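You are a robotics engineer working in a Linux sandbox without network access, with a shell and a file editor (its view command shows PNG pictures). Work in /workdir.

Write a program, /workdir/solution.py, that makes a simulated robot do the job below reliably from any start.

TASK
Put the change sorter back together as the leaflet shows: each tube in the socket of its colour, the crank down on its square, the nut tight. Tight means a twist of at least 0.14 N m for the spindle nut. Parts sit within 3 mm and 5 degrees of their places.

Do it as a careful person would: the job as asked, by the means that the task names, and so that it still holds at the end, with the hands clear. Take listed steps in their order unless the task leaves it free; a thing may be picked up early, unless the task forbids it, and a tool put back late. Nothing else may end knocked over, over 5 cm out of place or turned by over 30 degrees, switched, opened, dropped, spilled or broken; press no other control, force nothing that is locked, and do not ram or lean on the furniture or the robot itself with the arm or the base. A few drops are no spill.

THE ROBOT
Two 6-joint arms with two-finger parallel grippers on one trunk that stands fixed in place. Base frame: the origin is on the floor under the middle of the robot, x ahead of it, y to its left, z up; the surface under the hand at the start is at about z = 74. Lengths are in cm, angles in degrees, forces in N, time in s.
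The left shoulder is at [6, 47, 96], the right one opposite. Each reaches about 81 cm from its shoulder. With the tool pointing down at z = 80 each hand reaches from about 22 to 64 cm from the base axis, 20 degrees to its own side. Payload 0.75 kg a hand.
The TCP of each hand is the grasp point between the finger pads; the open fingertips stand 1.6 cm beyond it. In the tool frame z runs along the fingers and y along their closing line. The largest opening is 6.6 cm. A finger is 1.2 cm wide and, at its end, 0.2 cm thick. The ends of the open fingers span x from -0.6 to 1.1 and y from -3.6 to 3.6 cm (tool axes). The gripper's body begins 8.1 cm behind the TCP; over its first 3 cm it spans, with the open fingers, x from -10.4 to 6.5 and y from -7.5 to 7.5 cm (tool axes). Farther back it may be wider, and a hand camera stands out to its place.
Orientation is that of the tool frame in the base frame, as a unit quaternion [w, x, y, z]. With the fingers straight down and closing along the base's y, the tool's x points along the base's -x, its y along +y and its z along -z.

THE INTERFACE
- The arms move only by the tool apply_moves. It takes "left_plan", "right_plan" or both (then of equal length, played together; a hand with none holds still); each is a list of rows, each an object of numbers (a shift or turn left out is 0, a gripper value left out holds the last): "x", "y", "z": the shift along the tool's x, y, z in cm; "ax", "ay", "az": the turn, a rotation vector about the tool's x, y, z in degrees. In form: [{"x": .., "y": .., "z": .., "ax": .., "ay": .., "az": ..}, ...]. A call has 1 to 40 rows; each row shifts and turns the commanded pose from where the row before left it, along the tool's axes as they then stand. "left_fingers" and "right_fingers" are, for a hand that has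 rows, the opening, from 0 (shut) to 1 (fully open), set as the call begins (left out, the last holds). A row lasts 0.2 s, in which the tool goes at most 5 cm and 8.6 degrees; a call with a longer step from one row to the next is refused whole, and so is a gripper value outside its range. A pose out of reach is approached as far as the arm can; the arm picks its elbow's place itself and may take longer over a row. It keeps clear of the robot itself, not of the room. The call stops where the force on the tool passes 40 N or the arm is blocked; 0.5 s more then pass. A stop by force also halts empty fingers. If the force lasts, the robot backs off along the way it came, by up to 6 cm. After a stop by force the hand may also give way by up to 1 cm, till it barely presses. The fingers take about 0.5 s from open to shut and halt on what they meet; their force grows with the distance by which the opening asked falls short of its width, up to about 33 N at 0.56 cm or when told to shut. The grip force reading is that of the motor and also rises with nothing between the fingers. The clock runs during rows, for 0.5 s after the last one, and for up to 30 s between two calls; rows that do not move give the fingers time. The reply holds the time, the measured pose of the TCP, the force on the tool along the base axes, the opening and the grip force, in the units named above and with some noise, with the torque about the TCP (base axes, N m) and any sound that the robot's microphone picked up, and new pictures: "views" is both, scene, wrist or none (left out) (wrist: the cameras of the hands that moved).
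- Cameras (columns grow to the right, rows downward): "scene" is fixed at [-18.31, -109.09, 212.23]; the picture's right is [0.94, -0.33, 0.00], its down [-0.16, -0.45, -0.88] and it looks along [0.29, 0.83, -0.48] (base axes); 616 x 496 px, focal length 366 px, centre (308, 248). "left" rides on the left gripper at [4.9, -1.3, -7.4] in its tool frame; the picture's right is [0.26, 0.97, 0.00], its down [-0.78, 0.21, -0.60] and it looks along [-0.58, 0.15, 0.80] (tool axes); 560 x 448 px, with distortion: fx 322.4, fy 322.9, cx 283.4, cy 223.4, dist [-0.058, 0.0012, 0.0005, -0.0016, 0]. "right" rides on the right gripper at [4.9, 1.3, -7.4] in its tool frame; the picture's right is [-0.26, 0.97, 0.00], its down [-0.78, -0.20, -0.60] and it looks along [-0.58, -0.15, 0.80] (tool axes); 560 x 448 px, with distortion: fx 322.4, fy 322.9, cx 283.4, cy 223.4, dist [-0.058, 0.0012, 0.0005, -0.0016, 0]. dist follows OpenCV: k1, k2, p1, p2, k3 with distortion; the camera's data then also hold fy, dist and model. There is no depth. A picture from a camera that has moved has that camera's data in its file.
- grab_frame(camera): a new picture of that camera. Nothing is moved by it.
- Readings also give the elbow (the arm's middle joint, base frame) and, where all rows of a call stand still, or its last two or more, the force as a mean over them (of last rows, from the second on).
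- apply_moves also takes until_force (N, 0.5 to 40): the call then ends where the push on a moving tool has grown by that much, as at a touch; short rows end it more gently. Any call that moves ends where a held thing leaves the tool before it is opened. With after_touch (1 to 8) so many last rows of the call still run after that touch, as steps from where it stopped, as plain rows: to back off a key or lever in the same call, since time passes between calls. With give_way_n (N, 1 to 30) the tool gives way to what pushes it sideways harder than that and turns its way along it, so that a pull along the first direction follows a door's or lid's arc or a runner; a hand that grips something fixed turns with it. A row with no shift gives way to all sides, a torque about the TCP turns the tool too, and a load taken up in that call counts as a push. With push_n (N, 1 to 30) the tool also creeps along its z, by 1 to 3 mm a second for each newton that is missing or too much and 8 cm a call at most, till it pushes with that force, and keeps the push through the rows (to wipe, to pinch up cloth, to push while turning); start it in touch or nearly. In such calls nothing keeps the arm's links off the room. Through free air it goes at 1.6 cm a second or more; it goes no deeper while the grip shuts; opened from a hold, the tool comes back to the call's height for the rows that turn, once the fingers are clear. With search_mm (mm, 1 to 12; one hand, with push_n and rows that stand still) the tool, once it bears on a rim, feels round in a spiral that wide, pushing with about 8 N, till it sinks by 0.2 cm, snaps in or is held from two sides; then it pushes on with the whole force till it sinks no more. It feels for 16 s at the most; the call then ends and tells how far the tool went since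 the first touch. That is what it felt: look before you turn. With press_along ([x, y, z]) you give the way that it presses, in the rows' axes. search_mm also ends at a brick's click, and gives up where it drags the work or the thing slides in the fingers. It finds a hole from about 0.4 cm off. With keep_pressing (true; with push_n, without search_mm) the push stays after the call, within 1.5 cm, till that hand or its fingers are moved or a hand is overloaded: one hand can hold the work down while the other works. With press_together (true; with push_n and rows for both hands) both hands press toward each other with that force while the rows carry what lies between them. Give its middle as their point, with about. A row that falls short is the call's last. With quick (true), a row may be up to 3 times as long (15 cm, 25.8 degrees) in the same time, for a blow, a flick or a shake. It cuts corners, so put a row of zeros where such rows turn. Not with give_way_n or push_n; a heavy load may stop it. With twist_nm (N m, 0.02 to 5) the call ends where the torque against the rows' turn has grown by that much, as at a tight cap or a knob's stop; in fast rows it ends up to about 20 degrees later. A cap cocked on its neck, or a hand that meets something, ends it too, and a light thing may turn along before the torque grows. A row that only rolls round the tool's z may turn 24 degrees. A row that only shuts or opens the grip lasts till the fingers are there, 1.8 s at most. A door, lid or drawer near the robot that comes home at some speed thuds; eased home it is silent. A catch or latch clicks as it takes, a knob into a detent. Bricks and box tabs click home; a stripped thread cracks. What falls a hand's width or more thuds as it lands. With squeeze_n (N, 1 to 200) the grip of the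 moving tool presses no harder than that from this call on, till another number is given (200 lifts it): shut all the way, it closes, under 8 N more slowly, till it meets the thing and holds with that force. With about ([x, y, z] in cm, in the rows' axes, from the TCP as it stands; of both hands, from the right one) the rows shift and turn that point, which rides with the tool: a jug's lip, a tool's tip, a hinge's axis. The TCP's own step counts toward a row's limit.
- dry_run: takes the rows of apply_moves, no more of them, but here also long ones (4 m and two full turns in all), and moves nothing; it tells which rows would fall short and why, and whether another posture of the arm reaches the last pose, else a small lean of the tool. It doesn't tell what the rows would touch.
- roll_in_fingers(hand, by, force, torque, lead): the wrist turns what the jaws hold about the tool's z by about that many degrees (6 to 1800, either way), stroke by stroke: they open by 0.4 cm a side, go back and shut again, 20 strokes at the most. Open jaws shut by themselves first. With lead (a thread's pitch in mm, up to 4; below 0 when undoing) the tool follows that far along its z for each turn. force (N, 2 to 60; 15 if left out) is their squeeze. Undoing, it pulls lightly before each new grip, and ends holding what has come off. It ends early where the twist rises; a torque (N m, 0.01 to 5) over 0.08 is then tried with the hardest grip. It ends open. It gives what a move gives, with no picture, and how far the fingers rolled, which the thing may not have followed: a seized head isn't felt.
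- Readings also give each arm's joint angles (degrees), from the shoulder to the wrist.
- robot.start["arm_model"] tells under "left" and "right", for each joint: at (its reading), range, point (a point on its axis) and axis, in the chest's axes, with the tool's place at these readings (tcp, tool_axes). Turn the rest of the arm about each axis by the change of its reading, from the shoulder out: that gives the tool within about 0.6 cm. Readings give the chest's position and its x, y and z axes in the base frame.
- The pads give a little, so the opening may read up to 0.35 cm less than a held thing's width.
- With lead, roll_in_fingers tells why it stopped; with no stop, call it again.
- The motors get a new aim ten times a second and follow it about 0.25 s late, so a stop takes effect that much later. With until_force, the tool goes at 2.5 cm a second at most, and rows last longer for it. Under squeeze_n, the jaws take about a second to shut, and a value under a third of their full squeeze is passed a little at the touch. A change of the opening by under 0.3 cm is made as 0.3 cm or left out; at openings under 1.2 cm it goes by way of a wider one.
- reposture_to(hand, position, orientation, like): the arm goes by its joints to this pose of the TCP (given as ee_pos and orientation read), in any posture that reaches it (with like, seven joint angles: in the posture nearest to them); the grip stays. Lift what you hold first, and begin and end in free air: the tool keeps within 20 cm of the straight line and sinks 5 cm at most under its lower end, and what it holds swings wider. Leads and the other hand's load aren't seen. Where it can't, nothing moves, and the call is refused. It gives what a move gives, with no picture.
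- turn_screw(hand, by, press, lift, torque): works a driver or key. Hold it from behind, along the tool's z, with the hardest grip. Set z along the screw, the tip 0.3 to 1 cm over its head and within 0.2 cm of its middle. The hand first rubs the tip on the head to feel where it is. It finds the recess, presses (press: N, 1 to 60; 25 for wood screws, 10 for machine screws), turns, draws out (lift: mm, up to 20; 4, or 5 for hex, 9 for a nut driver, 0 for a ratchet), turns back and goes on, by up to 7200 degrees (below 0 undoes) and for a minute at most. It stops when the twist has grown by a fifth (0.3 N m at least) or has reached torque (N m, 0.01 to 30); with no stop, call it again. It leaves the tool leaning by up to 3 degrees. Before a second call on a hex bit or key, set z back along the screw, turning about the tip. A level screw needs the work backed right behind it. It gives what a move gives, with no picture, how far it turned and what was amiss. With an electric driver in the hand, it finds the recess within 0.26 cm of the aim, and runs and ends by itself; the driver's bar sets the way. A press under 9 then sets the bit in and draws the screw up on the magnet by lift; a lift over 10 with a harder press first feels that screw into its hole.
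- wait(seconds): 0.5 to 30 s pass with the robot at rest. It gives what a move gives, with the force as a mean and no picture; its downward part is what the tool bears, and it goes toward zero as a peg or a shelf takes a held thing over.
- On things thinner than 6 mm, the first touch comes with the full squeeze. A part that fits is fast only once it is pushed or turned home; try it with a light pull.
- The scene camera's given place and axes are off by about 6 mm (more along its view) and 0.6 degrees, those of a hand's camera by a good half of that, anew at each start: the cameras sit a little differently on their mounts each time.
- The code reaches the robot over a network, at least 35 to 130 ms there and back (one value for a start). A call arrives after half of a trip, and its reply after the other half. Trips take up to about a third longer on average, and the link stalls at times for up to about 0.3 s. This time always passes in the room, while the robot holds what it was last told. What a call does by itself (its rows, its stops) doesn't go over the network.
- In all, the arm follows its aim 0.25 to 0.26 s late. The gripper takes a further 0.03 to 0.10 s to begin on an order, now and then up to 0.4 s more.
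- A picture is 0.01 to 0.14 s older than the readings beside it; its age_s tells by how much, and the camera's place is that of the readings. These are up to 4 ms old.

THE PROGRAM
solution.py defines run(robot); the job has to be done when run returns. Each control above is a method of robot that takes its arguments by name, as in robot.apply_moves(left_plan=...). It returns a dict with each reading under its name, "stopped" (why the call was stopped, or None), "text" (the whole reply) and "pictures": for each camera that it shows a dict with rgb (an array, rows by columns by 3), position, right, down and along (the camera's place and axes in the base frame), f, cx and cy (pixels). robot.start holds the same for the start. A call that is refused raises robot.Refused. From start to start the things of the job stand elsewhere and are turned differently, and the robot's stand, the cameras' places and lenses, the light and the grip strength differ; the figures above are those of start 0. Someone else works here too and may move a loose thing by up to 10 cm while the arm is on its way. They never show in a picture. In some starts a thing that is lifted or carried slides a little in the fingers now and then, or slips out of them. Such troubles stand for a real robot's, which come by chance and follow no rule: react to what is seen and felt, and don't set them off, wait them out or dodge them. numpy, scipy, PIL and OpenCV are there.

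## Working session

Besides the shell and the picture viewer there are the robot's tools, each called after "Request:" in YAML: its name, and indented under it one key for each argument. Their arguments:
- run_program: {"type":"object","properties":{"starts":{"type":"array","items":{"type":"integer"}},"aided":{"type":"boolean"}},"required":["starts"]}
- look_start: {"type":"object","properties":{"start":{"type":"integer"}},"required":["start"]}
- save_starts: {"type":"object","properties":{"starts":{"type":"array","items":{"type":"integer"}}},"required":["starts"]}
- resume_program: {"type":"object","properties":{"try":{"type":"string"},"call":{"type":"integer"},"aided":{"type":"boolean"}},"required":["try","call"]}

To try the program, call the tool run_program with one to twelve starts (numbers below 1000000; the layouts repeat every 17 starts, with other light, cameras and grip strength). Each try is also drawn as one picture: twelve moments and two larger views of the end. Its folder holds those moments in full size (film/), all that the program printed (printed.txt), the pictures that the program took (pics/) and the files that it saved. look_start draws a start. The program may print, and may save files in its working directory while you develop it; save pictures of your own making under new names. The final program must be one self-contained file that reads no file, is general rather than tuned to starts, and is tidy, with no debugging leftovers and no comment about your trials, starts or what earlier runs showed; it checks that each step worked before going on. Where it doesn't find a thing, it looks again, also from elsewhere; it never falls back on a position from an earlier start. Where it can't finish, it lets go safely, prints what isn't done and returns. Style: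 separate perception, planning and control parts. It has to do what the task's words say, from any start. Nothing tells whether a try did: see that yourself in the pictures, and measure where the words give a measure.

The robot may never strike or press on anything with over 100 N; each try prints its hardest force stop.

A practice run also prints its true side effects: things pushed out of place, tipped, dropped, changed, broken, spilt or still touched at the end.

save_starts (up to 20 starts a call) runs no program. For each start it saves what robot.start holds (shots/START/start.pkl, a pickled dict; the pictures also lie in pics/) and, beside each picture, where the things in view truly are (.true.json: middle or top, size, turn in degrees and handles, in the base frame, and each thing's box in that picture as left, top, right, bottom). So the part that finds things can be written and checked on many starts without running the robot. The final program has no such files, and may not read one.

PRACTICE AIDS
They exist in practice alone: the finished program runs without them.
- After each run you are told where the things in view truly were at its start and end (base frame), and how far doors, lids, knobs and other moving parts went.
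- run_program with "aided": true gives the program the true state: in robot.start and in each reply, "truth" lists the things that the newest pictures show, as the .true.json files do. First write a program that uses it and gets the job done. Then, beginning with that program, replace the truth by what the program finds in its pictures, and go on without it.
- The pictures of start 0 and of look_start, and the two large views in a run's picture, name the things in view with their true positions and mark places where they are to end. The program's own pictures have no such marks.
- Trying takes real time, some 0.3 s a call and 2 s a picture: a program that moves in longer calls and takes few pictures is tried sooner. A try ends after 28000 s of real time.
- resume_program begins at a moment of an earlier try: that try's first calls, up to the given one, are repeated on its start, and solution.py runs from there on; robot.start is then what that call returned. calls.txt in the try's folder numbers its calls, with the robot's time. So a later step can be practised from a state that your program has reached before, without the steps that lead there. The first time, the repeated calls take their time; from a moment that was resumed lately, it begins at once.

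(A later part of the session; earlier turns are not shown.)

Request:
run_program:
  starts: [352,353,354,355,356,357,358,359,360,361,362,363]
  aided: false

```text
start 352: the program ran to its end; ended at 1324 s after 533 calls; force stops 0; side effects: none; picture: runs/045_start352/film.png
truly, at the start (base frame, cm): change sorter base middle [54.9, 11.9, 83.5], turned -112.0 degrees; dime tube middle [33.5, 39.8, 77.7], turned 34.0 degrees; penny tube middle [35.9, 25.6, 77.7], turned -10.0 degrees; nickel tube middle [35.4, 30.7, 77.7], turned -52.0 degrees; quarter tube middle [37.8, 15.4, 77.7], turned -177.0 degrees; front shield middle [66.5, 37.0, 78.2], turned -115.0 degrees; coin rail middle [46.0, 40.0, 74.8], turned -115.0 degrees; hopper bowl middle [51.0, -14.8, 75.9], turned -81.0 degrees; pocket disc middle [50.3, -30.0, 76.7], turned -46.0 degrees; hand crank middle [38.7, -12.4, 75.6], turned 101.0 degrees; spindle nut middle [45.4, -4.5, 74.7], turned -94.0 degrees; shield stand middle [66.6, 37.0, 75.1], turned -115.0 degrees
truly, at the end (base frame, cm): change sorter base middle [54.9, 11.9, 83.5], turned -112.0 degrees; dime tube middle [52.1, 19.1, 79.7], turned 91.0 degrees; penny tube middle [50.7, 15.8, 79.7], turned 116.0 degrees; nickel tube middle [49.3, 12.3, 79.7], turned 15.0 degrees; quarter tube middle [47.8, 8.7, 79.7], turned 130.0 degrees; front shield middle [47.6, 15.0, 79.8], turned 68.0 degrees; coin rail middle [49.1, 14.2, 84.6], turned -112.0 degrees; hopper bowl middle [56.1, 11.5, 87.7], turned -112.0 degrees; pocket disc middle [56.5, 11.3, 89.0], turned -128.0 degrees; hand crank middle [55.9, 11.8, 92.5], turned 143.0 degrees; spindle nut middle [56.4, 11.3, 92.5], turned -47.0 degrees

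start 353: the program ran to its end; ended at 1337 s after 535 calls; force stops 0; side effects: none; picture: runs/045_start353/film.png
truly, at the start (base frame, cm): change sorter base middle [45.2, 4.8, 83.5], turned -84.0 degrees; dime tube middle [48.9, 19.3, 77.7], turned 114.0 degrees; penny tube middle [37.9, 32.2, 77.7], turned -122.0 degrees; nickel tube middle [33.1, 33.1, 77.7], turned 17.0 degrees; quarter tube middle [59.1, 5.8, 77.7], turned -90.0 degrees; front shield middle [56.9, 29.9, 78.2], turned -103.0 degrees; coin rail middle [46.7, 31.9, 74.8], turned -98.0 degrees; hopper bowl middle [52.4, -20.2, 75.9], turned 89.0 degrees; pocket disc middle [37.2, -36.8, 76.7], turned 68.0 degrees; hand crank middle [30.5, 17.4, 75.6], turned 102.0 degrees; spindle nut middle [40.6, -15.2, 74.7], turned 87.0 degrees
truly, at the end (base frame, cm): change sorter base middle [45.2, 4.8, 83.5], turned -84.0 degrees; dime tube middle [39.4, 9.8, 79.7], turned 61.0 degrees; penny tube middle [39.8, 6.3, 79.7], turned 142.0 degrees; nickel tube middle [40.2, 2.5, 79.7], turned 158.0 degrees; quarter tube middle [40.6, -1.3, 79.7], turned -82.0 degrees; front shield middle [37.4, 3.9, 79.8], turned -84.0 degrees; coin rail middle [39.2, 4.1, 84.6], turned -84.0 degrees; hopper bowl middle [46.5, 4.9, 87.7], turned -83.0 degrees; pocket disc middle [46.9, 5.0, 89.0], turned -144.0 degrees; hand crank middle [46.3, 5.7, 92.5], turned 126.0 degrees; spindle nut middle [46.9, 5.0, 92.5], turned 94.0 degrees

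start 354: the program ran to its end; ended at 1228 s after 501 calls; force stops 0; side effects: none; picture: runs/045_start354/film.png
truly, at the start (base frame, cm): change sorter base middle [54.9, -3.0, 83.5], turned -95.0 degrees; dime tube middle [53.2, 44.3, 77.7], turned -83.0 degrees; penny tube middle [35.7, 40.5, 77.7], turned 107.0 degrees; nickel tube middle [39.1, 9.3, 77.7], turned -42.0 degrees; quarter tube middle [32.2, 13.0, 77.7], turned -52.0 degrees; front shield middle [63.4, 17.5, 78.2], turned -97.0 degrees; coin rail middle [46.2, 24.9, 74.8], turned -69.0 degrees; hopper bowl middle [47.2, -24.5, 75.9], turned -38.0 degrees; pocket disc middle [59.6, -40.9, 76.7], turned -95.0 degrees; hand crank middle [43.3, -43.1, 75.6], turned -43.0 degrees; spindle nut middle [38.5, -6.6, 74.7], turned -63.0 degrees; shield stand middle [63.5, 17.5, 75.1], turned -97.0 degrees
truly, at the end (base frame, cm): change sorter base middle [54.9, -3.0, 83.5], turned -96.0 degrees; dime tube middle [50.1, 3.1, 79.7], turned -119.0 degrees; penny tube middle [49.8, -0.5, 79.7], turned -165.0 degrees; nickel tube middle [49.4, -4.1, 79.7], turned 26.0 degrees; quarter tube middle [49.1, -8.0, 79.7], turned -40.0 degrees; front shield middle [47.0, -2.2, 79.8], turned -96.0 degrees; coin rail middle [48.8, -2.4, 84.6], turned -96.0 degrees; hopper bowl middle [56.1, -3.2, 87.7], turned -96.0 degrees; pocket disc middle [56.5, -3.1, 89.0], turned -125.0 degrees; hand crank middle [55.9, -3.8, 92.5], turned -126.0 degrees; spindle nut middle [56.6, -3.2, 92.5], turned 33.0 degrees
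While fitting the nut: the right arm was stopped (stopped in row 7 (right hand): the held thing left the tool; the commanded pose is now the measured one).

start 355: the program ran to its end; ended at 1200 s after 484 calls; force stops 0; side effects: none; picture: runs/045_start355/film.png
truly, at the start (base frame, cm): change sorter base middle [50.8, 4.2, 83.5], turned -86.0 degrees; dime tube middle [28.9, 33.2, 77.7], turned 101.0 degrees; penny tube middle [30.3, 27.6, 77.7], turned -73.0 degrees; nickel tube middle [34.2, 43.1, 77.7], turned 43.0 degrees; quarter tube middle [52.4, 32.5, 77.7], turned 154.0 degrees; front shield middle [60.7, 32.6, 78.2], turned -80.0 degrees; coin rail middle [44.2, 30.2, 74.8], turned -87.0 degrees; hopper bowl middle [60.8, -14.8, 75.9], turned 75.0 degrees; pocket disc middle [40.0, -14.5, 76.7], turned -26.0 degrees; hand crank middle [30.5, 3.3, 75.6], turned -89.0 degrees; spindle nut middle [38.3, -36.1, 74.7], turned -60.0 degrees
truly, at the end (base frame, cm): change sorter base middle [50.8, 4.2, 83.5], turned -86.0 degrees; dime tube middle [45.2, 9.5, 79.7], turned -87.0 degrees; penny tube middle [45.4, 6.0, 79.7], turned 175.0 degrees; nickel tube middle [45.6, 2.2, 79.7], turned -138.0 degrees; quarter tube middle [45.9, -1.6, 79.7], turned 68.0 degrees; front shield middle [43.0, 3.8, 79.8], turned -86.0 degrees; coin rail middle [44.6, 3.9, 84.6], turned -86.0 degrees; hopper bowl middle [52.1, 4.4, 87.7], turned -88.0 degrees; pocket disc middle [52.5, 4.4, 89.0], turned -27.0 degrees; hand crank middle [53.3, 4.1, 92.5], turned -27.0 degrees

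start 356: the program ran to its end; ended at 295 s after 120 calls; force stops 0; side effects: none; picture: runs/045_start356/film.png
truly, at the start (base frame, cm): change sorter base middle [52.0, 4.5, 83.5], turned 173.0 degrees; dime tube middle [60.0, 20.9, 77.7], turned 7.0 degrees; penny tube middle [53.0, 22.3, 77.7], turned -159.0 degrees; nickel tube middle [35.2, 17.8, 77.7], turned -147.0 degrees; quarter tube middle [31.1, 11.4, 77.7], turned 56.0 degrees; front shield middle [50.7, 35.1, 78.2], turned -108.0 degrees; coin rail middle [39.7, 37.8, 74.8], turned -83.0 degrees; hopper bowl middle [54.7, -14.1, 75.9], turned -102.0 degrees; pocket disc middle [60.9, -35.8, 76.7], turned 93.0 degrees; hand crank middle [36.3, -21.0, 75.6], turned -51.0 degrees; spindle nut middle [48.2, -29.5, 74.7], turned 129.0 degrees
truly, at the end (base frame, cm): change sorter base middle [52.0, 4.5, 83.5], turned 173.0 degrees; dime tube middle [58.5, 5.4, 77.8], turned 14.0 degrees; penny tube middle [53.0, 22.3, 77.7], turned -159.0 degrees; nickel tube middle [35.2, 17.8, 77.7], turned -147.0 degrees; quarter tube middle [47.1, 10.5, 79.7], turned 153.0 degrees; front shield middle [50.7, 35.1, 78.2], turned -108.0 degrees; coin rail middle [39.7, 37.8, 74.8], turned -83.0 degrees; hopper bowl middle [54.7, -14.1, 75.9], turned -102.0 degrees; pocket disc middle [60.9, -35.8, 76.7], turned 93.0 degrees; hand crank middle [36.3, -21.0, 75.6], turned -51.0 degrees; spindle nut middle [48.2, -29.5, 74.7], turned 129.0 degrees; shield stand middle [50.8, 35.1, 75.1], turned -108.0 degrees
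While fitting the dime tube: the left arm was stopped (stopped in row 6 (left hand): the held thing left the tool; the commanded pose is now the measured one).
While fitting the dime tube: there is no grasp for it.
While fitting the dime tube: there is no grasp for it.
While fitting the dime tube: there is no grasp for it.
While fitting the dime tube: there is no grasp for it.
While fitting the dime tube: there is no grasp for it.
While fitting the dime tube: there is no grasp for it.
While fitting the dime tube: there is no grasp for it.
While fitting the dime tube: there is no grasp for it.
While fitting the dime tube: there is no grasp for it.
While fitting the dime tube: there is no grasp for it.
While fitting the dime tube: there is no grasp for it.
While fitting the dime tube: there is no grasp for it.
While fitting the dime tube: there is no grasp for it.
Stopped: the dime tube could not be fitted.

start 357: the program ran to its end; ended at 1020 s after 431 calls; force stops 0; side effects: none; picture: runs/045_start357/film.png
truly, at the start (base frame, cm): change sorter base middle [36.8, 13.2, 83.5], turned 97.0 degrees; dime tube middle [38.3, 54.4, 77.7], turned -87.0 degrees; penny tube middle [38.5, 27.2, 77.7], turned -52.0 degrees; nickel tube middle [29.9, 28.6, 77.7], turned 161.0 degrees; quarter tube middle [66.2, 26.7, 77.7], turned 159.0 degrees; front shield middle [56.8, 43.4, 78.2], turned -85.0 degrees; coin rail middle [39.1, 41.3, 74.8], turned -86.0 degrees; hopper bowl middle [56.4, -3.9, 75.9], turned -29.0 degrees; pocket disc middle [46.9, -20.5, 76.7], turned 18.0 degrees; hand crank middle [32.8, -28.8, 75.6], turned 143.0 degrees; spindle nut middle [37.6, -9.6, 74.7], turned -20.0 degrees
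truly, at the end (base frame, cm): change sorter base middle [36.8, 13.2, 83.5], turned 97.0 degrees; dime tube middle [42.7, 8.4, 79.7], turned 67.0 degrees; penny tube middle [42.3, 11.9, 79.7], turned 43.0 degrees; front shield middle [44.6, 14.1, 79.8], turned -83.0 degrees; coin rail middle [43.0, 14.0, 84.6], turned 97.0 degrees; hopper bowl middle [35.6, 13.1, 87.7], turned 98.0 degrees; pocket disc middle [35.2, 13.0, 89.0], turned 126.0 degrees; hand crank middle [35.9, 13.4, 92.5], turned 37.0 degrees; spindle nut middle [35.1, 13.0, 92.5], turned 84.0 degrees

start 358: the program ran to its end; ended at 1623 s after 619 calls; force stops 0; side effects: none; picture: runs/045_start358/film.png
truly, at the start (base frame, cm): change sorter base middle [54.0, -0.4, 83.5], turned -6.0 degrees; dime tube middle [38.5, 35.0, 77.7], turned 16.0 degrees; penny tube middle [46.9, 41.6, 77.7], turned 174.0 degrees; nickel tube middle [51.2, 19.9, 77.7], turned -97.0 degrees; quarter tube middle [33.8, 2.6, 77.7], turned -138.0 degrees; front shield middle [69.4, 20.8, 78.2], turned -74.0 degrees; coin rail middle [36.2, 16.2, 74.8], turned -180.0 degrees; hopper bowl middle [52.9, -22.4, 75.9], turned -163.0 degrees; pocket disc middle [51.7, -44.9, 76.7], turned 21.0 degrees; hand crank middle [32.3, -17.6, 75.6], turned -24.0 degrees; spindle nut middle [41.3, -15.3, 74.7], turned 109.0 degrees
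truly, at the end (base frame, cm): change sorter base middle [54.0, -0.4, 83.5], turned -6.0 degrees; dime tube middle [47.9, -5.1, 79.7], turned 9.0 degrees; penny tube middle [51.5, -5.5, 79.7], turned 95.0 degrees; front shield middle [53.2, -8.2, 79.8], turned 174.0 degrees; coin rail middle [53.4, -6.5, 84.6], turned -6.0 degrees; hopper bowl middle [54.1, 0.9, 87.7], turned -7.0 degrees; pocket disc middle [54.1, 1.3, 89.0], turned -35.0 degrees; hand crank middle [53.7, 0.6, 92.5], turned -124.0 degrees; spindle nut middle [54.2, 1.3, 92.5], turned 153.0 degrees
While fitting the bowl: the bowl is not where it was.
While fitting the bowl: the bowl is not where it was.

start 359: the program ran to its end; ended at 1084 s after 454 calls; force stops 0; side effects: none; picture: runs/045_start359/film.png
truly, at the start (base frame, cm): change sorter base middle [40.4, -5.1, 83.5], turned -173.0 degrees; dime tube middle [30.9, 28.4, 77.7], turned -133.0 degrees; penny tube middle [48.9, 8.5, 77.7], turned 119.0 degrees; nickel tube middle [21.4, 16.9, 77.7], turned -89.0 degrees; quarter tube middle [37.5, 10.4, 77.7], turned -168.0 degrees; front shield middle [53.0, 22.7, 78.2], turned -108.0 degrees; coin rail middle [40.3, 32.5, 74.8], turned 92.0 degrees; hopper bowl middle [49.4, -24.8, 75.9], turned -86.0 degrees; pocket disc middle [33.8, -40.5, 76.7], turned -114.0 degrees; hand crank middle [26.9, -22.4, 75.6], turned -13.0 degrees; spindle nut middle [58.4, -40.4, 74.7], turned -163.0 degrees; shield stand middle [53.1, 22.7, 75.1], turned -108.0 degrees; leaflet middle [74.5, -20.9, 87.3], turned -90.0 degrees
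truly, at the end (base frame, cm): change sorter base middle [40.4, -5.2, 83.5], turned -173.0 degrees; dime tube middle [45.3, 0.8, 79.7], turned 24.0 degrees; penny tube middle [41.7, 0.4, 79.7], turned 82.0 degrees; nickel tube middle [38.0, -0.1, 79.7], turned -40.0 degrees; quarter tube middle [34.1, -0.6, 79.7], turned -116.0 degrees; coin rail middle [39.6, 1.0, 84.6], turned -173.0 degrees; hopper bowl middle [40.5, -6.4, 87.7], turned -174.0 degrees; pocket disc middle [40.5, -6.8, 89.0], turned 140.0 degrees; hand crank middle [40.0, -7.4, 92.5], turned -128.0 degrees; spindle nut middle [40.6, -6.8, 92.5], turned -45.0 degrees
While fitting the crank: the crank does not go in.

start 360: the program ran to its end; ended at 1217 s after 489 calls; force stops 0; side effects: none; picture: runs/045_start360/film.png
truly, at the start (base frame, cm): change sorter base middle [52.5, 6.2, 83.5], turned -96.0 degrees; dime tube middle [39.3, 18.9, 77.7], turned 33.0 degrees; penny tube middle [34.3, 28.5, 77.7], turned 148.0 degrees; nickel tube middle [29.4, 38.4, 77.7], turned -18.0 degrees; quarter tube middle [32.7, 4.0, 77.7], turned -27.0 degrees; front shield middle [58.9, 29.8, 78.2], turned -99.0 degrees; coin rail middle [47.0, 34.2, 74.8], turned 89.0 degrees; hopper bowl middle [49.1, -18.2, 75.9], turned -143.0 degrees; pocket disc middle [55.4, -35.3, 76.7], turned 17.0 degrees; hand crank middle [30.8, 16.1, 75.6], turned 111.0 degrees; spindle nut middle [35.9, -22.6, 74.7], turned -17.0 degrees
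truly, at the end (base frame, cm): change sorter base middle [52.5, 6.2, 83.5], turned -96.0 degrees; dime tube middle [47.8, 12.3, 79.7], turned -83.0 degrees; penny tube middle [47.4, 8.8, 79.7], turned 51.0 degrees; nickel tube middle [47.0, 5.1, 79.7], turned -163.0 degrees; quarter tube middle [46.6, 1.1, 79.7], turned -17.0 degrees; front shield middle [44.6, 7.0, 79.8], turned -96.0 degrees; coin rail middle [46.4, 6.9, 84.6], turned -96.0 degrees; hopper bowl middle [53.7, 6.0, 87.7], turned -96.0 degrees; pocket disc middle [54.1, 6.1, 89.0], turned -21.0 degrees; hand crank middle [55.0, 5.9, 92.5], turned -20.0 degrees; spindle nut middle [54.2, 6.0, 92.5], turned -68.0 degrees

start 361: the program ran to its end; ended at 1114 s after 455 calls; force stops 0; side effects: none; picture: runs/045_start361/film.png
truly, at the start (base frame, cm): change sorter base middle [46.5, 0.8, 83.5], turned -173.0 degrees; dime tube middle [36.4, 36.2, 77.7], turned -144.0 degrees; penny tube middle [30.2, -2.9, 77.7], turned -97.0 degrees; nickel tube middle [36.2, 30.6, 77.7], turned 151.0 degrees; quarter tube middle [34.2, 15.2, 77.7], turned 10.0 degrees; front shield middle [58.6, 29.2, 78.2], turned -61.0 degrees; coin rail middle [43.7, 26.0, 74.8], turned 80.0 degrees; hopper bowl middle [51.8, -23.5, 75.9], turned -51.0 degrees; pocket disc middle [46.2, -43.9, 76.7], turned 15.0 degrees; hand crank middle [31.9, -25.3, 75.6], turned -116.0 degrees; spindle nut middle [57.2, -40.7, 74.7], turned -107.0 degrees
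truly, at the end (base frame, cm): change sorter base middle [46.5, 0.8, 83.5], turned -173.0 degrees; dime tube middle [51.4, 6.7, 79.7], turned -13.0 degrees; penny tube middle [47.8, 6.3, 79.7], turned -122.0 degrees; nickel tube middle [44.2, 5.8, 79.7], turned 171.0 degrees; quarter tube middle [40.3, 5.4, 79.7], turned 122.0 degrees; front shield middle [45.5, 8.6, 79.8], turned 7.0 degrees; coin rail middle [45.7, 6.9, 84.6], turned -173.0 degrees; hopper bowl middle [46.7, -0.6, 87.7], turned -173.0 degrees; pocket disc middle [46.7, -0.8, 89.0], turned 142.0 degrees; hand crank middle [47.3, -0.1, 92.5], turned 52.0 degrees; spindle nut middle [46.8, -0.9, 92.5], turned 59.0 degrees
While fitting the disc: the disc is not where it was.

start 362: the program ran to its end; ended at 1022 s after 486 calls; force stops 0; side effects: none; picture: runs/045_start362/film.png
truly, at the start (base frame, cm): change sorter base middle [46.8, -5.0, 83.5], turned -90.0 degrees; dime tube middle [42.0, 7.7, 77.7], turned -76.0 degrees; penny tube middle [33.1, -6.9, 77.7], turned 59.0 degrees; nickel tube middle [29.7, 0.4, 77.7], turned 13.0 degrees; quarter tube middle [44.9, 42.2, 77.7], turned -72.0 degrees; front shield middle [46.3, 19.0, 78.2], turned -110.0 degrees; coin rail middle [35.5, 16.7, 74.8], turned -83.0 degrees; hopper bowl middle [56.9, -27.2, 75.9], turned 56.0 degrees; pocket disc middle [59.3, -46.1, 76.7], turned 177.0 degrees; hand crank middle [31.3, -21.5, 75.6], turned 55.0 degrees; spindle nut middle [42.0, -31.4, 74.7], turned -11.0 degrees; shield stand middle [46.4, 19.0, 75.1], turned -110.0 degrees
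truly, at the end (base frame, cm): change sorter base middle [46.8, -5.0, 83.5], turned -90.0 degrees; dime tube middle [41.6, 0.5, 79.7], turned -75.0 degrees; penny tube middle [41.5, -3.1, 79.7], turned 47.0 degrees; nickel tube middle [41.6, -6.7, 79.7], turned 86.0 degrees; quarter tube middle [41.6, -10.6, 79.7], turned 137.0 degrees; front shield middle [38.9, -5.0, 79.8], turned -90.0 degrees; coin rail middle [40.6, -5.0, 84.6], turned -90.0 degrees; hopper bowl middle [48.1, -5.0, 87.7], turned -90.0 degrees; pocket disc middle [48.5, -5.0, 89.0], turned -126.0 degrees; hand crank middle [55.5, -11.3, 75.6], turned -170.0 degrees; spindle nut middle [42.0, -31.4, 74.7], turned -11.0 degrees
While fitting the crank: the crank does not go in.
While fitting the crank: the crank does not go in.
While fitting the crank: the crank does not go in.
While fitting the crank: the right hand cannot reach far enough.
While fitting the crank: the right hand cannot reach far enough.
While fitting the crank: the right hand cannot reach far enough.
While fitting the crank: the right hand cannot reach far enough.
While fitting the crank: the right hand cannot reach far enough.
While fitting the crank: the right hand cannot reach far enough.
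While fitting the crank: the right hand cannot reach far enough.
While fitting the crank: the right hand cannot reach far enough.
While fitting the crank: the right arm was stopped (stopped in row 6 (right hand): the held thing left the tool; the commanded pose is now the measured one).
While fitting the crank: there is no grasp for it.
While fitting the crank: there is no grasp for it.
Stopped: the crank could not be fitted.

start 363: the program ran to its end; ended at 1190 s after 442 calls; force stops 0; side effects: none; picture: runs/045_start363/film.png
truly, at the start (base frame, cm): change sorter base middle [56.8, 0.0, 83.5], turned -90.0 degrees; dime tube middle [43.4, -10.4, 77.7], turned -178.0 degrees; penny tube middle [49.9, 38.5, 77.7], turned 105.0 degrees; nickel tube middle [79.7, 30.6, 77.7], turned 90.0 degrees; quarter tube middle [44.3, 8.5, 77.7], turned 69.0 degrees; front shield middle [62.0, 24.8, 78.2], turned -102.0 degrees; coin rail middle [46.1, 24.2, 74.8], turned -47.0 degrees; hopper bowl middle [56.9, -21.1, 75.9], turned -86.0 degrees; pocket disc middle [48.0, -39.8, 76.7], turned -18.0 degrees; hand crank middle [42.3, -29.5, 75.6], turned 169.0 degrees; spindle nut middle [39.1, -5.3, 74.7], turned 161.0 degrees; shield stand middle [62.2, 24.8, 75.1], turned -102.0 degrees
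truly, at the end (base frame, cm): change sorter base middle [63.6, -0.7, 83.5], turned -98.0 degrees; front shield middle [55.7, 0.5, 79.8], turned -98.0 degrees; coin rail middle [57.5, 0.2, 84.6], turned -98.0 degrees; hopper bowl middle [39.7, 32.5, 75.9], turned -150.0 degrees; pocket disc middle [48.0, -39.8, 76.7], turned -18.0 degrees; hand crank middle [42.3, -29.5, 75.6], turned 169.0 degrees
While fitting the quarter tube: the base is not where it was.
While fitting the bowl: the right arm was stopped (stopped in row 6 (right hand): the held thing left the tool; the commanded pose is now the measured one).
Stopped: the bowl could not be fitted.
```

```bash
cd /workdir; cat src/e_planning.py
```

```text
# =============================================================================
# Planning
# =============================================================================

APPROACH = 7.0      # how far behind a grasp the hand stops to look
LIFT = 4.0          # how far a part is lifted from where it stood
HOVER = 1.2         # how far above its first touch a part is held to be looked at
OPEN_ROOM = 2.2     # how far from everything a hand stays while it travels
STROKE_WORTH = 800  # the cost of a stroke, times its span

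# The spans of distance, and of angle from the vertical, from which to look.
ViewStyle = namedtuple('ViewStyle', 'distances slants may_stay')
SURVEY_VIEW = ViewStyle((38, 46), (0, 30), False)
CLOSE_VIEW = ViewStyle((22, 36), (5, 35), False)
SEARCH_VIEW = ViewStyle((28, 40), (20, 45), False)
SIDE_VIEW = ViewStyle((20, 42), (35, 75), True)

# offset: how the part's frame is turned, by its symmetry, for the grasp; tip: how far the part is tipped into it;
# passing: a pose in the air, and the transfer by which the other hand takes the part on from there.
Transfer = namedtuple('Transfer', 'cost hand grasp offset tip seat passing',
                      defaults=[None, None, np.eye(4), 0, None, None])
NO_TRANSFER = Transfer(np.inf)
# transfer: the hand and its grasp on a post; places: the poses that the base goes through; blockers: parts in its way.
Drag = namedtuple('Drag', 'transfer places blockers')


class Obstacles:
    """The table, and the bodies and balls that a hand has to keep clear of.

    table is the level of its top, and front the least x to which it is known to reach.
    """

    def __init__(self, table, bodies, balls=None, front=-np.inf):
        self.table, self.bodies, self.balls, self.front = table, bodies, balls, front

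    def clearance(self, centres, radii):
        """Least gap, up to 3 cm, that each set of balls leaves to the obstacles."""
        points = centres.reshape(-1, 3)
        radii = np.broadcast_to(radii, centres.shape[:-1]).ravel()
        gaps = np.minimum(points[:, 2] - self.table + 0.4 - radii, 3.0)
        for shape, pose in self.bodies:
            local = transform(inverse(pose), points)
            near = np.flatnonzero(((local > shape.low - 3 - radii[:, None])
                                   & (local < shape.high + 3 + radii[:, None])).all(1))
            gaps[near] = np.minimum(gaps[near], shape.distance(local[near]) - radii[near])
        if self.balls is not None:
            for centre, radius in zip(*self.balls):
                gaps = np.minimum(gaps, np.linalg.norm(points - centre, axis=1) - radii - radius - 3.0)
        return gaps.reshape(centres.shape[:-1]).min(-1)

    def hides(self, points, eye):
        """Which of the points something hides from the eye."""
        rays = unit(eye - points)
        hidden = np.zeros(len(points), bool)
        for shape, pose in self.bodies:
            local = transform(inverse(pose), np.vstack([points + 0.5 * rays, eye]))
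            hidden |= shape.hides(local[:-1], local[-1])
        if self.balls is not None:
            offsets = self.balls[0][:, None] - points
            along = np.clip((offsets * rays).sum(2), 0, np.linalg.norm(eye - points, axis=1))
            misses = np.linalg.norm(offsets - along[..., None] * rays, axis=2)
            hidden |= (misses < self.balls[1][:, None] + 0.4).any(0)
        return hidden

    def arm_clearance(self, linkage, joints, carried):
        return self.clearance(*linkage.balls(joints, carried))


def equivalents(pose, period):
    """The pose turned about its z by each multiple of the period."""
    return pose @ turn('z', np.arange(0, 360, period))


def station_costs(linkage, grasps, poses, rise, obstacles=None, letting_go=False, leeway=0.0):
    """Cost of each grasp (rows) on a part at each pose (columns), with the way to and from it.

    It is high near the ends of the arm's reach and near obstacles, and infinite beyond the leeway.
    """
    tools = poses[None] @ np.array([grasp.pose for grasp in grasps])[:, None]
    joints = linkage.solve(np.array([tools, tools @ shift(z=-2.5), tools @ shift(z=-APPROACH), shift(z=rise) @ tools]))
    margin = np.minimum(joint_margin(joints) + 10 * leeway, 2 * (spare_reach(joints) + leeway))
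    costs = np.where(margin > 0.3, 12 / (np.maximum(margin, 0) + 1) + (joints[..., 3] / 90) ** 2, np.inf).max(0)
    if obstacles is not None:
        openings = np.array([release_opening(grasp.width) if letting_go else grasp.opening for grasp in grasps])
        for opening in np.unique(openings):
            chosen = np.isfinite(costs) & (openings == opening)[:, None]
            room = obstacles.arm_clearance(linkage, joints[:, chosen], hand_balls(opening)).min(0)
            costs[chosen] += np.where(room + leeway > 0.02, 4 * np.maximum(1 - room / 0.8, 0) ** 2, np.inf)
    return costs


def release_opening(width):
    return max(width + 0.6, 1.3)


def rise_over(seat):
    """How far above its place a part is held to be looked at."""
    return max([ledge.height for ledge in seat.ledges], default=0) + HOVER


def seat_costs(linkage, grasps, host, seat, obstacles=None, leeway=0.0):
    """Cost of each grasp (rows) at each of a seat's equal places (columns).

    Also the span of the clockwise stroke that is best made from there, which is none without a thread.
    """
    lowest = seat.slide - seat.thread
    targets = equivalents(host @ seat.pose @ shift(z=lowest), seat.turns) @ seat.stance
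    costs = station_costs(linkage, grasps, targets, rise_over(seat) - lowest, obstacles, True, leeway)
    if not seat.thread:
        return costs + seat.awkwardness, np.zeros_like(costs)
    spans = np.arange(0, 181, seat.turns)
    worst = np.maximum.accumulate([np.roll(costs, span // seat.turns, 1) for span in spans])[spans >= 40]
    totals = STROKE_WORTH / spans[spans >= 40, None, None] + 2 * worst
    return totals.min(0), spans[spans >= 40][totals.argmin(0)]


def looking_ahead(linkages, host, seat, next_part, next_seat):
    """The seat, with the cost of each of its equal places for the part that goes onto this one."""
    costs = np.array([min(seat_costs(linkage, next_part.grasps, place, next_seat)[0].min() for linkage in linkages)
                      for place in equivalents(host @ seat.pose, seat.turns)]).clip(0, 20)
    return seat._replace(awkwardness=costs - costs.min())


def cheapest(transfers):
    return min([NO_TRANSFER, *transfers], key=lambda transfer: transfer.cost)


def tipping(grasp, tips):
    """How a part turns between the pads of a grasp as it is tipped by this angle, or by each of these."""
    level = (inverse(grasp.hinge) @ grasp.pose @ shift(z=0.6))[2, 3]
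    return grasp.hinge @ about((0, 0, level), turn('x', tips)) @ inverse(grasp.hinge)


def plan_picks(linkage, part, pose, obstacles, tips=(0,)):
    """The ways, best first, in which a hand can pick a part up, tipping it by one of the tips."""
    offsets, picks = equivalents(np.eye(4), part.symmetry), []
    tipped = [grasp._replace(pose=turned @ grasp.pose) for grasp in part.grasps for turned in tipping(grasp, tips)]
    costs = station_costs(linkage, tipped, pose @ offsets, LIFT, obstacles).reshape(-1, len(tips), len(offsets))
    for grasp, table in zip(part.grasps, costs + np.abs(tips)[:, None] / 2):
        i, j = np.unravel_index(table.argmin(), table.shape)
        if np.isfinite(table[i, j]):
            picks.append(Transfer(table[i, j] / 2 + grasp.cost, linkage.hand, grasp, offsets[j], tips[i]))
    return sorted(picks, key=lambda pick: pick.cost)


def plan_transfer(linkages, part, pose, host, seat, obstacles, tips=(0,)):
    """The best hand and grasp to take a part from its pose to a seat."""
    transfers = []
    for linkage in linkages:
        picks = plan_picks(linkage, part, pose, obstacles, tips)
        if picks:
            costs = seat_costs(linkage, [pick.grasp for pick in picks], host, seat, obstacles)[0].min(1)
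            transfers += [pick._replace(cost=pick.cost + cost, seat=seat) for pick, cost in zip(picks, costs)]
    return cheapest(transfers)


def hand_gaps(first, second):
    """The gap that two hands leave between them, for each first (rows) and each second grasp (columns)."""
    balls = hand_balls(3.0, coarse=True)
    these, those = (transform(np.array([grasp.pose for grasp in grasps]), balls[:, :3]) for grasps in (first, second))
    return np.array([(np.linalg.norm(those[:, :, None] - centres, axis=3) - balls[:, 3:] - balls[:, 3]).min((1, 2))
                     for centres in these])


def plan_passing(linkages, part, pose, host, seat, obstacles, tips=(0,)):
    """A transfer in which one hand picks a part up and passes it to the other."""
    meetings = np.concatenate([equivalents(shift(x, y, obstacles.table + 17 + abs(tilt) / 18), ROUND) @ turn('y', tilt)
                               for x, y, tilt in product((24, 30), (-8, 0, 8), (0, 90, -90))])
    transfers = []
    for giver, taker in permutations(linkages):
        picks = plan_picks(giver, part, pose, obstacles, tips)
        ends = seat_costs(taker, part.grasps, host, seat, obstacles)[0].min(1) + [grasp.cost for grasp in part.grasps]
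        gives, takes = [pick.grasp for pick in picks], [grasp for grasp, end in zip(part.grasps, ends) if end < np.inf]
        if not (gives and takes):
            continue
        giving = station_costs(giver, gives, meetings, 0) + [[pick.cost] for pick in picks] + lean_of(meetings) / 15
        taking = station_costs(taker, takes, meetings, LIFT) + ends[ends < np.inf, None]
        pairs = np.argwhere(hand_gaps(gives, takes) > 3.0)
        totals = giving[pairs[:, 0]] + taking[pairs[:, 1]]
        for pair, k in zip(*np.unravel_index(np.argsort(totals, None)[:600], totals.shape)):
            i, j = pairs[pair]
            held = giver.solve(meetings[k] @ gives[i].pose)
            beside = Obstacles(obstacles.table, obstacles.bodies, giver.balls(held, hand_balls(0, coarse=True)))
            coming = taker.solve(meetings[k] @ takes[j].pose @ shift(z=-APPROACH))
            if (beside.arm_clearance(taker, coming, hand_balls(takes[j].opening)) > OPEN_ROOM + 0.4
                    and obstacles.clearance(transform(meetings[k], part.shape.samples), 0) > OPEN_ROOM + 0.6):
                second = Transfer(0, taker.hand, takes[j], seat=seat)
                transfers.append(picks[i]._replace(cost=totals[pair, k], seat=seat, passing=(meetings[k], second)))
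                break
    return cheapest(transfers)


def free_spots(part, obstacles, random):
    """Poses on the table, in its frame and in no order, where a part can stand with room all round."""
    spots = np.array([(x, y, 0) for x in np.arange(max(obstacles.front + 3, 27), 58, 2) for y in range(-42, 43, 2)])
    extent = np.linalg.norm(part.shape.samples[:, :2], axis=1).max()
    room = Obstacles(0, obstacles.bodies).clearance((spots + [0, 0, obstacles.table + 1])[:, None], extent)
    return shift(*random.permutation(spots[room > np.interp(extent, [3, 7], [2.9, 1.2])]).T)


def plan_relay(linkages, part, pose, host, seat, obstacles, random):
    """A transfer to a spot on the table from which a second one reaches the seat."""
    table, spots = shift(z=obstacles.table), free_spots(part, obstacles, random)
    between_arms = sorted(spots[35:], key=lambda spot: spot[0, 3] + 1.2 * abs(spot[1, 3]))[:70:2]
    spots = equivalents(np.reshape([*spots[:35], *between_arms], (-1, 1, 4, 4)), ROUND)
    legs = np.full((2, spots.shape[0] * spots.shape[1]), np.inf)
    for linkage in linkages:
        ends = (station_costs(linkage, part.grasps, equivalents(pose, part.symmetry), LIFT, obstacles),
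                seat_costs(linkage, part.grasps, host, seat, obstacles)[0])
        for leg, end in zip(legs, ends):
            costs = end.min(1) + [grasp.cost for grasp in part.grasps]
            chosen = [i for i in np.argsort(costs)[:40] if np.isfinite(costs[i])]
            if chosen:
                middle = station_costs(linkage, [part.grasps[i] for i in chosen], table @ np.concatenate(spots), LIFT)
                np.minimum(leg, (middle + costs[chosen, None]).min(0), out=leg)
    totals = legs.reshape(2, len(spots), -1, part.symmetry // ROUND).min(2).sum(0)
    best = NO_TRANSFER
    for i in np.argsort(totals.min(1))[:12]:
        spot = spots[i, totals[i].argmin()]
        first = plan_transfer(linkages, part, pose, table, Seat('table', spot, part.symmetry), obstacles)
        cost = max(first.cost, plan_transfer(linkages, part, table @ spot, host, seat, obstacles).cost)
        if cost < best.cost:
            best = first._replace(cost=cost)
    return best


def table_seats(part, tilts, obstacles, random, count):
    """Seats at so many free spots of the table, turned every way, for a part at each of the tilts."""
    spots = np.concatenate(equivalents(free_spots(part, obstacles, random)[:count, None], 30))
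    return [Seat('table', spot, 360, stance=stance) for stance, spot in product(part.shape.resting(tilts), spots)]


def plan_set_down(linkage, grasp, seats, obstacles):
    """The best of these seats on the table for a part that is held by this grasp."""
    if not seats:
        return NO_TRANSFER
    places = shift(z=obstacles.table) @ np.array([seat.pose @ seat.stance for seat in seats])
    costs = station_costs(linkage, [grasp], places, LIFT, obstacles, True)[0] + lean_of(places) / 15
    return Transfer(costs.min(), linkage.hand, grasp, seat=seats[costs.argmin()])


def plan_righting(linkages, part, pose, obstacles, random):
    """A transfer that sets a fallen part on its foot or, failing that, lays it so that the next one can."""
    def laying(pose, seats):
        transfers = []
        for linkage in linkages:
            for pick in plan_picks(linkage, part, pose, obstacles)[:24]:
                end = plan_set_down(linkage, pick.grasp, seats, obstacles)
                transfers.append(pick._replace(cost=pick.cost + end.cost, seat=end.seat))
        return cheapest(transfers)

    footings = table_seats(part, part.righting.tilts, obstacles, random, 8)
    best = laying(pose, footings)
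    sides = table_seats(part, part.righting.sides, obstacles, random, 20) if best.cost > 15 else []
    for _ in range(8 if sides else 0):
        turning = laying(pose, [sides[i] for i in random.permutation(len(sides))[:12]])
        if turning.hand:
            then = laying(shift(z=obstacles.table) @ turning.seat.pose @ turning.seat.stance, footings)
            best = cheapest([best, turning._replace(cost=turning.cost + then.cost)])
    return best


def plan_order(linkages, pose):
    """The tubes in the order in which they are best set into a base at this pose: the most hemmed in first."""
    def strain(name):
        bodies = [(PARTS[other].shape, pose @ SEATS[other].pose) for other in waiting if other != name]
        grasps, obstacles = PARTS[name].grasps, Obstacles(pose[2, 3], [*bodies, (PARTS['base'].shape, pose)])
        costs = [seat_costs(linkage, grasps, pose, SEATS[name], obstacles)[0].min(1) for linkage in linkages]
        return max(np.add(costs, [grasp.cost for grasp in grasps]).min(), 6)

    waiting, order = list(TUBES), []
    while waiting:
        order.insert(0, min(reversed(waiting), key=strain))
        waiting.remove(order[0])
    return order


def facing_to_spare(pose):
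    """How many degrees farther the base could face away before the arms fail to reach past its tower."""
    return abs(wrap(yaw_of(pose) - 90)) - np.interp(pose[0, 3], [30, 42, 50, 58], [-60, 0, 48, 72])


def dragged(pose, post, step):
    """The poses of the base as a post is drawn along by such steps, until it is well within reach; or None."""
    places = [pose]
    while facing_to_spare(places[-1]) < 15:
        if len(places) > 24:
            return None
        lever = places[-1][:3, :3] @ post
        angle = np.degrees(np.cross(lever, step)[2] / (FOOT_CIRCLE ** 2 + lever @ lever))
        places.append(shift(*step) @ about(places[-1][:3, 3] + lever, turn('z', angle)) @ places[-1])
    return np.array(places)


def plan_drag(linkages, pose, loose, obstacles):
    """The best way to draw the base within reach by a post; loose holds the poses of parts that could make way."""
    shape, drags = PARTS['base'].shape, [Drag(NO_TRANSFER, None, [])]
    for (post, grasps), heading in product(POST_GRASPS.items(), range(90, 271, 15)):
        places = dragged(pose, post, turn('z', heading)[:3, 0])
        if places is None:
            continue
        swept = transform(places, shape.samples[shape.samples[:, 2] < POST_TOP])
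        if Obstacles(0, obstacles.bodies).clearance(swept, 0).min() < 1.2:
            continue
        bodies = {name: (PARTS[name].shape, place) for name, place in loose.items()}
        blockers = [name for name, body in bodies.items() if Obstacles(0, [body]).clearance(swept, 0).min() < 1.2]
        staying = [*obstacles.bodies, *(body for name, body in bodies.items() if name not in blockers)]
        for linkage in linkages:
            costs = np.array([grasp.cost + len(places) / 2 + 12 * len(blockers) for grasp in grasps])
            for place in places[[0, len(places) // 2, -1]]:
                around = Obstacles(obstacles.table, [*staying, (shape, place)])
                costs += station_costs(linkage, grasps, place[None], 0, around)[:, 0] / 3
            drags.append(Drag(Transfer(costs.min(), linkage.hand, grasps[costs.argmin()]), places, blockers))
    return min(drags, key=lambda drag: drag.transfer.cost)


def plan_route(linkage, start, goal, carried, obstacles):
    """Way points in joint angles that lead clear of the obstacles to the goal, or None."""
    def room(first, second):
        return obstacles.arm_clearance(linkage, linkage.line(first, second, 1.5, 5.0), carried).min()

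    def gateways(joints):
        """Postures in the open that are easily reached from this one."""
        tool, here = linkage.tool(joints), obstacles.arm_clearance(linkage, joints, carried)
        inward = unit(SHOULDER[linkage.hand][:2] - tool[:2, 3])
        options = linkage.solve(np.array([shift(*(back * inward), up) @ tool @ shift(z=-draw)
                                          for up, back, draw in product((0, 3, 7, 12, 18, 26), (0, 7, 16), (0, 6))]))
        options[0] = joints
        options = options[joint_margin(options) > min(joint_margin(joints) - 0.1, 1)]
        options = options[obstacles.arm_clearance(linkage, options, carried) > OPEN_ROOM + 0.2]
        return [option for option in options if room(joints, option) > min(here - 0.35, 1.5)]

    def effort(route):
        """How far the joints go, and how far the tool gets above the table and towards its edge."""
        stops = np.array([start, *route, goal])
        x, _, z = linkage.tool(np.linspace(stops[:-1], stops[1:], 4))[..., :3, 3].T
        return (np.linalg.norm(np.diff(stops, axis=0)[:, :5], axis=1).sum()
                + 2 * z.mean() + 15 * np.maximum(obstacles.front + 7 - x, 0).mean())

    routes = sorted(map(list, product(gateways(start), gateways(goal))), key=effort)
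    routes = routes[:20] + routes[20::5] + [[out, resting_joints(linkage), into] for out, into in routes[::11]]
    for route in routes:
        if all(room(first, second) > OPEN_ROOM for first, second in zip(route, route[1:])):
            return route + [goal]
    return None


def resting_joints(linkage):
    return linkage.solve(shift(24, 48 * SIDE[linkage.hand], 108) @ DOWN)


def plan_view(linkage, joints, lens, points, weights, style, obstacles, random, across=None):
    """Joint angles, best first, at which the hand's camera sees the most of the points.

    With across, the place of another camera, views that cross its line of sight are preferred.
    """
    count, middle = 5000, np.average(points, 0, weights)
    aims = points[random.choice(len(points), count, p=weights / weights.sum())]
    aims += random.uniform(0, 1, (count, 1)) * (middle - aims)
    cameras = (shift(*aims.T) @ turn('z', random.uniform(0, 360, count))
               @ turn('y', 180 - random.uniform(*style.slants, count))
               @ turn('z', random.uniform(0, 360, count))
               @ shift(z=-random.uniform(*style.distances, count))
               @ turn('x', random.uniform(-18, 4, count)))
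    mount = CAMERA_MOUNT[linkage.hand]
    angles = linkage.solve(cameras @ inverse(mount))
    usable = (joint_margin(angles) > 8) & (cameras[:, 0, 3] > 22) & (np.abs(cameras[:, 1, 3]) < 58)
    usable[usable] = obstacles.arm_clearance(linkage, angles[usable], hand_balls(FULL_OPENING)) > 2.9
    angles = angles[usable]
    if style.may_stay and obstacles.arm_clearance(linkage, joints, hand_balls(FULL_OPENING)) > 2.0:
        angles = np.vstack([angles, joints])
    cameras = linkage.tool(angles) @ mount

    sights = cameras[:, None, :3, 3] - points
    ranges = np.linalg.norm(sights, axis=2)
    slants = np.degrees(np.arccos(sights[..., 2] / ranges))
    fingers = lens.cover([(inverse(mount), FULL_OPENING)], 12)
    worth = (weights * lens.sees(transform(inverse(cameras), points), fingers, 15)
             * np.minimum(style.distances[0] / ranges, 1) * (slants < style.slants[1] + 18))
    travel = np.abs(angles - joints).max(1, initial=0)
    ease = np.where(travel > 0, 1 - travel / 500, 1.2)
    if across is not None:
        crossing = np.cross(unit(cameras[:, :3, 3] - middle), unit(across - middle))
        ease *= 0.3 + np.linalg.norm(crossing, axis=1)
    scores = {i: ease[i] * (worth[i] * ~obstacles.hides(points, cameras[i, :3, 3])).sum()
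              for i in np.argsort(-worth.sum(1) * ease)[:60]}
    return [angles[i] for i in sorted(scores, key=scores.get, reverse=True)[:6]]
```

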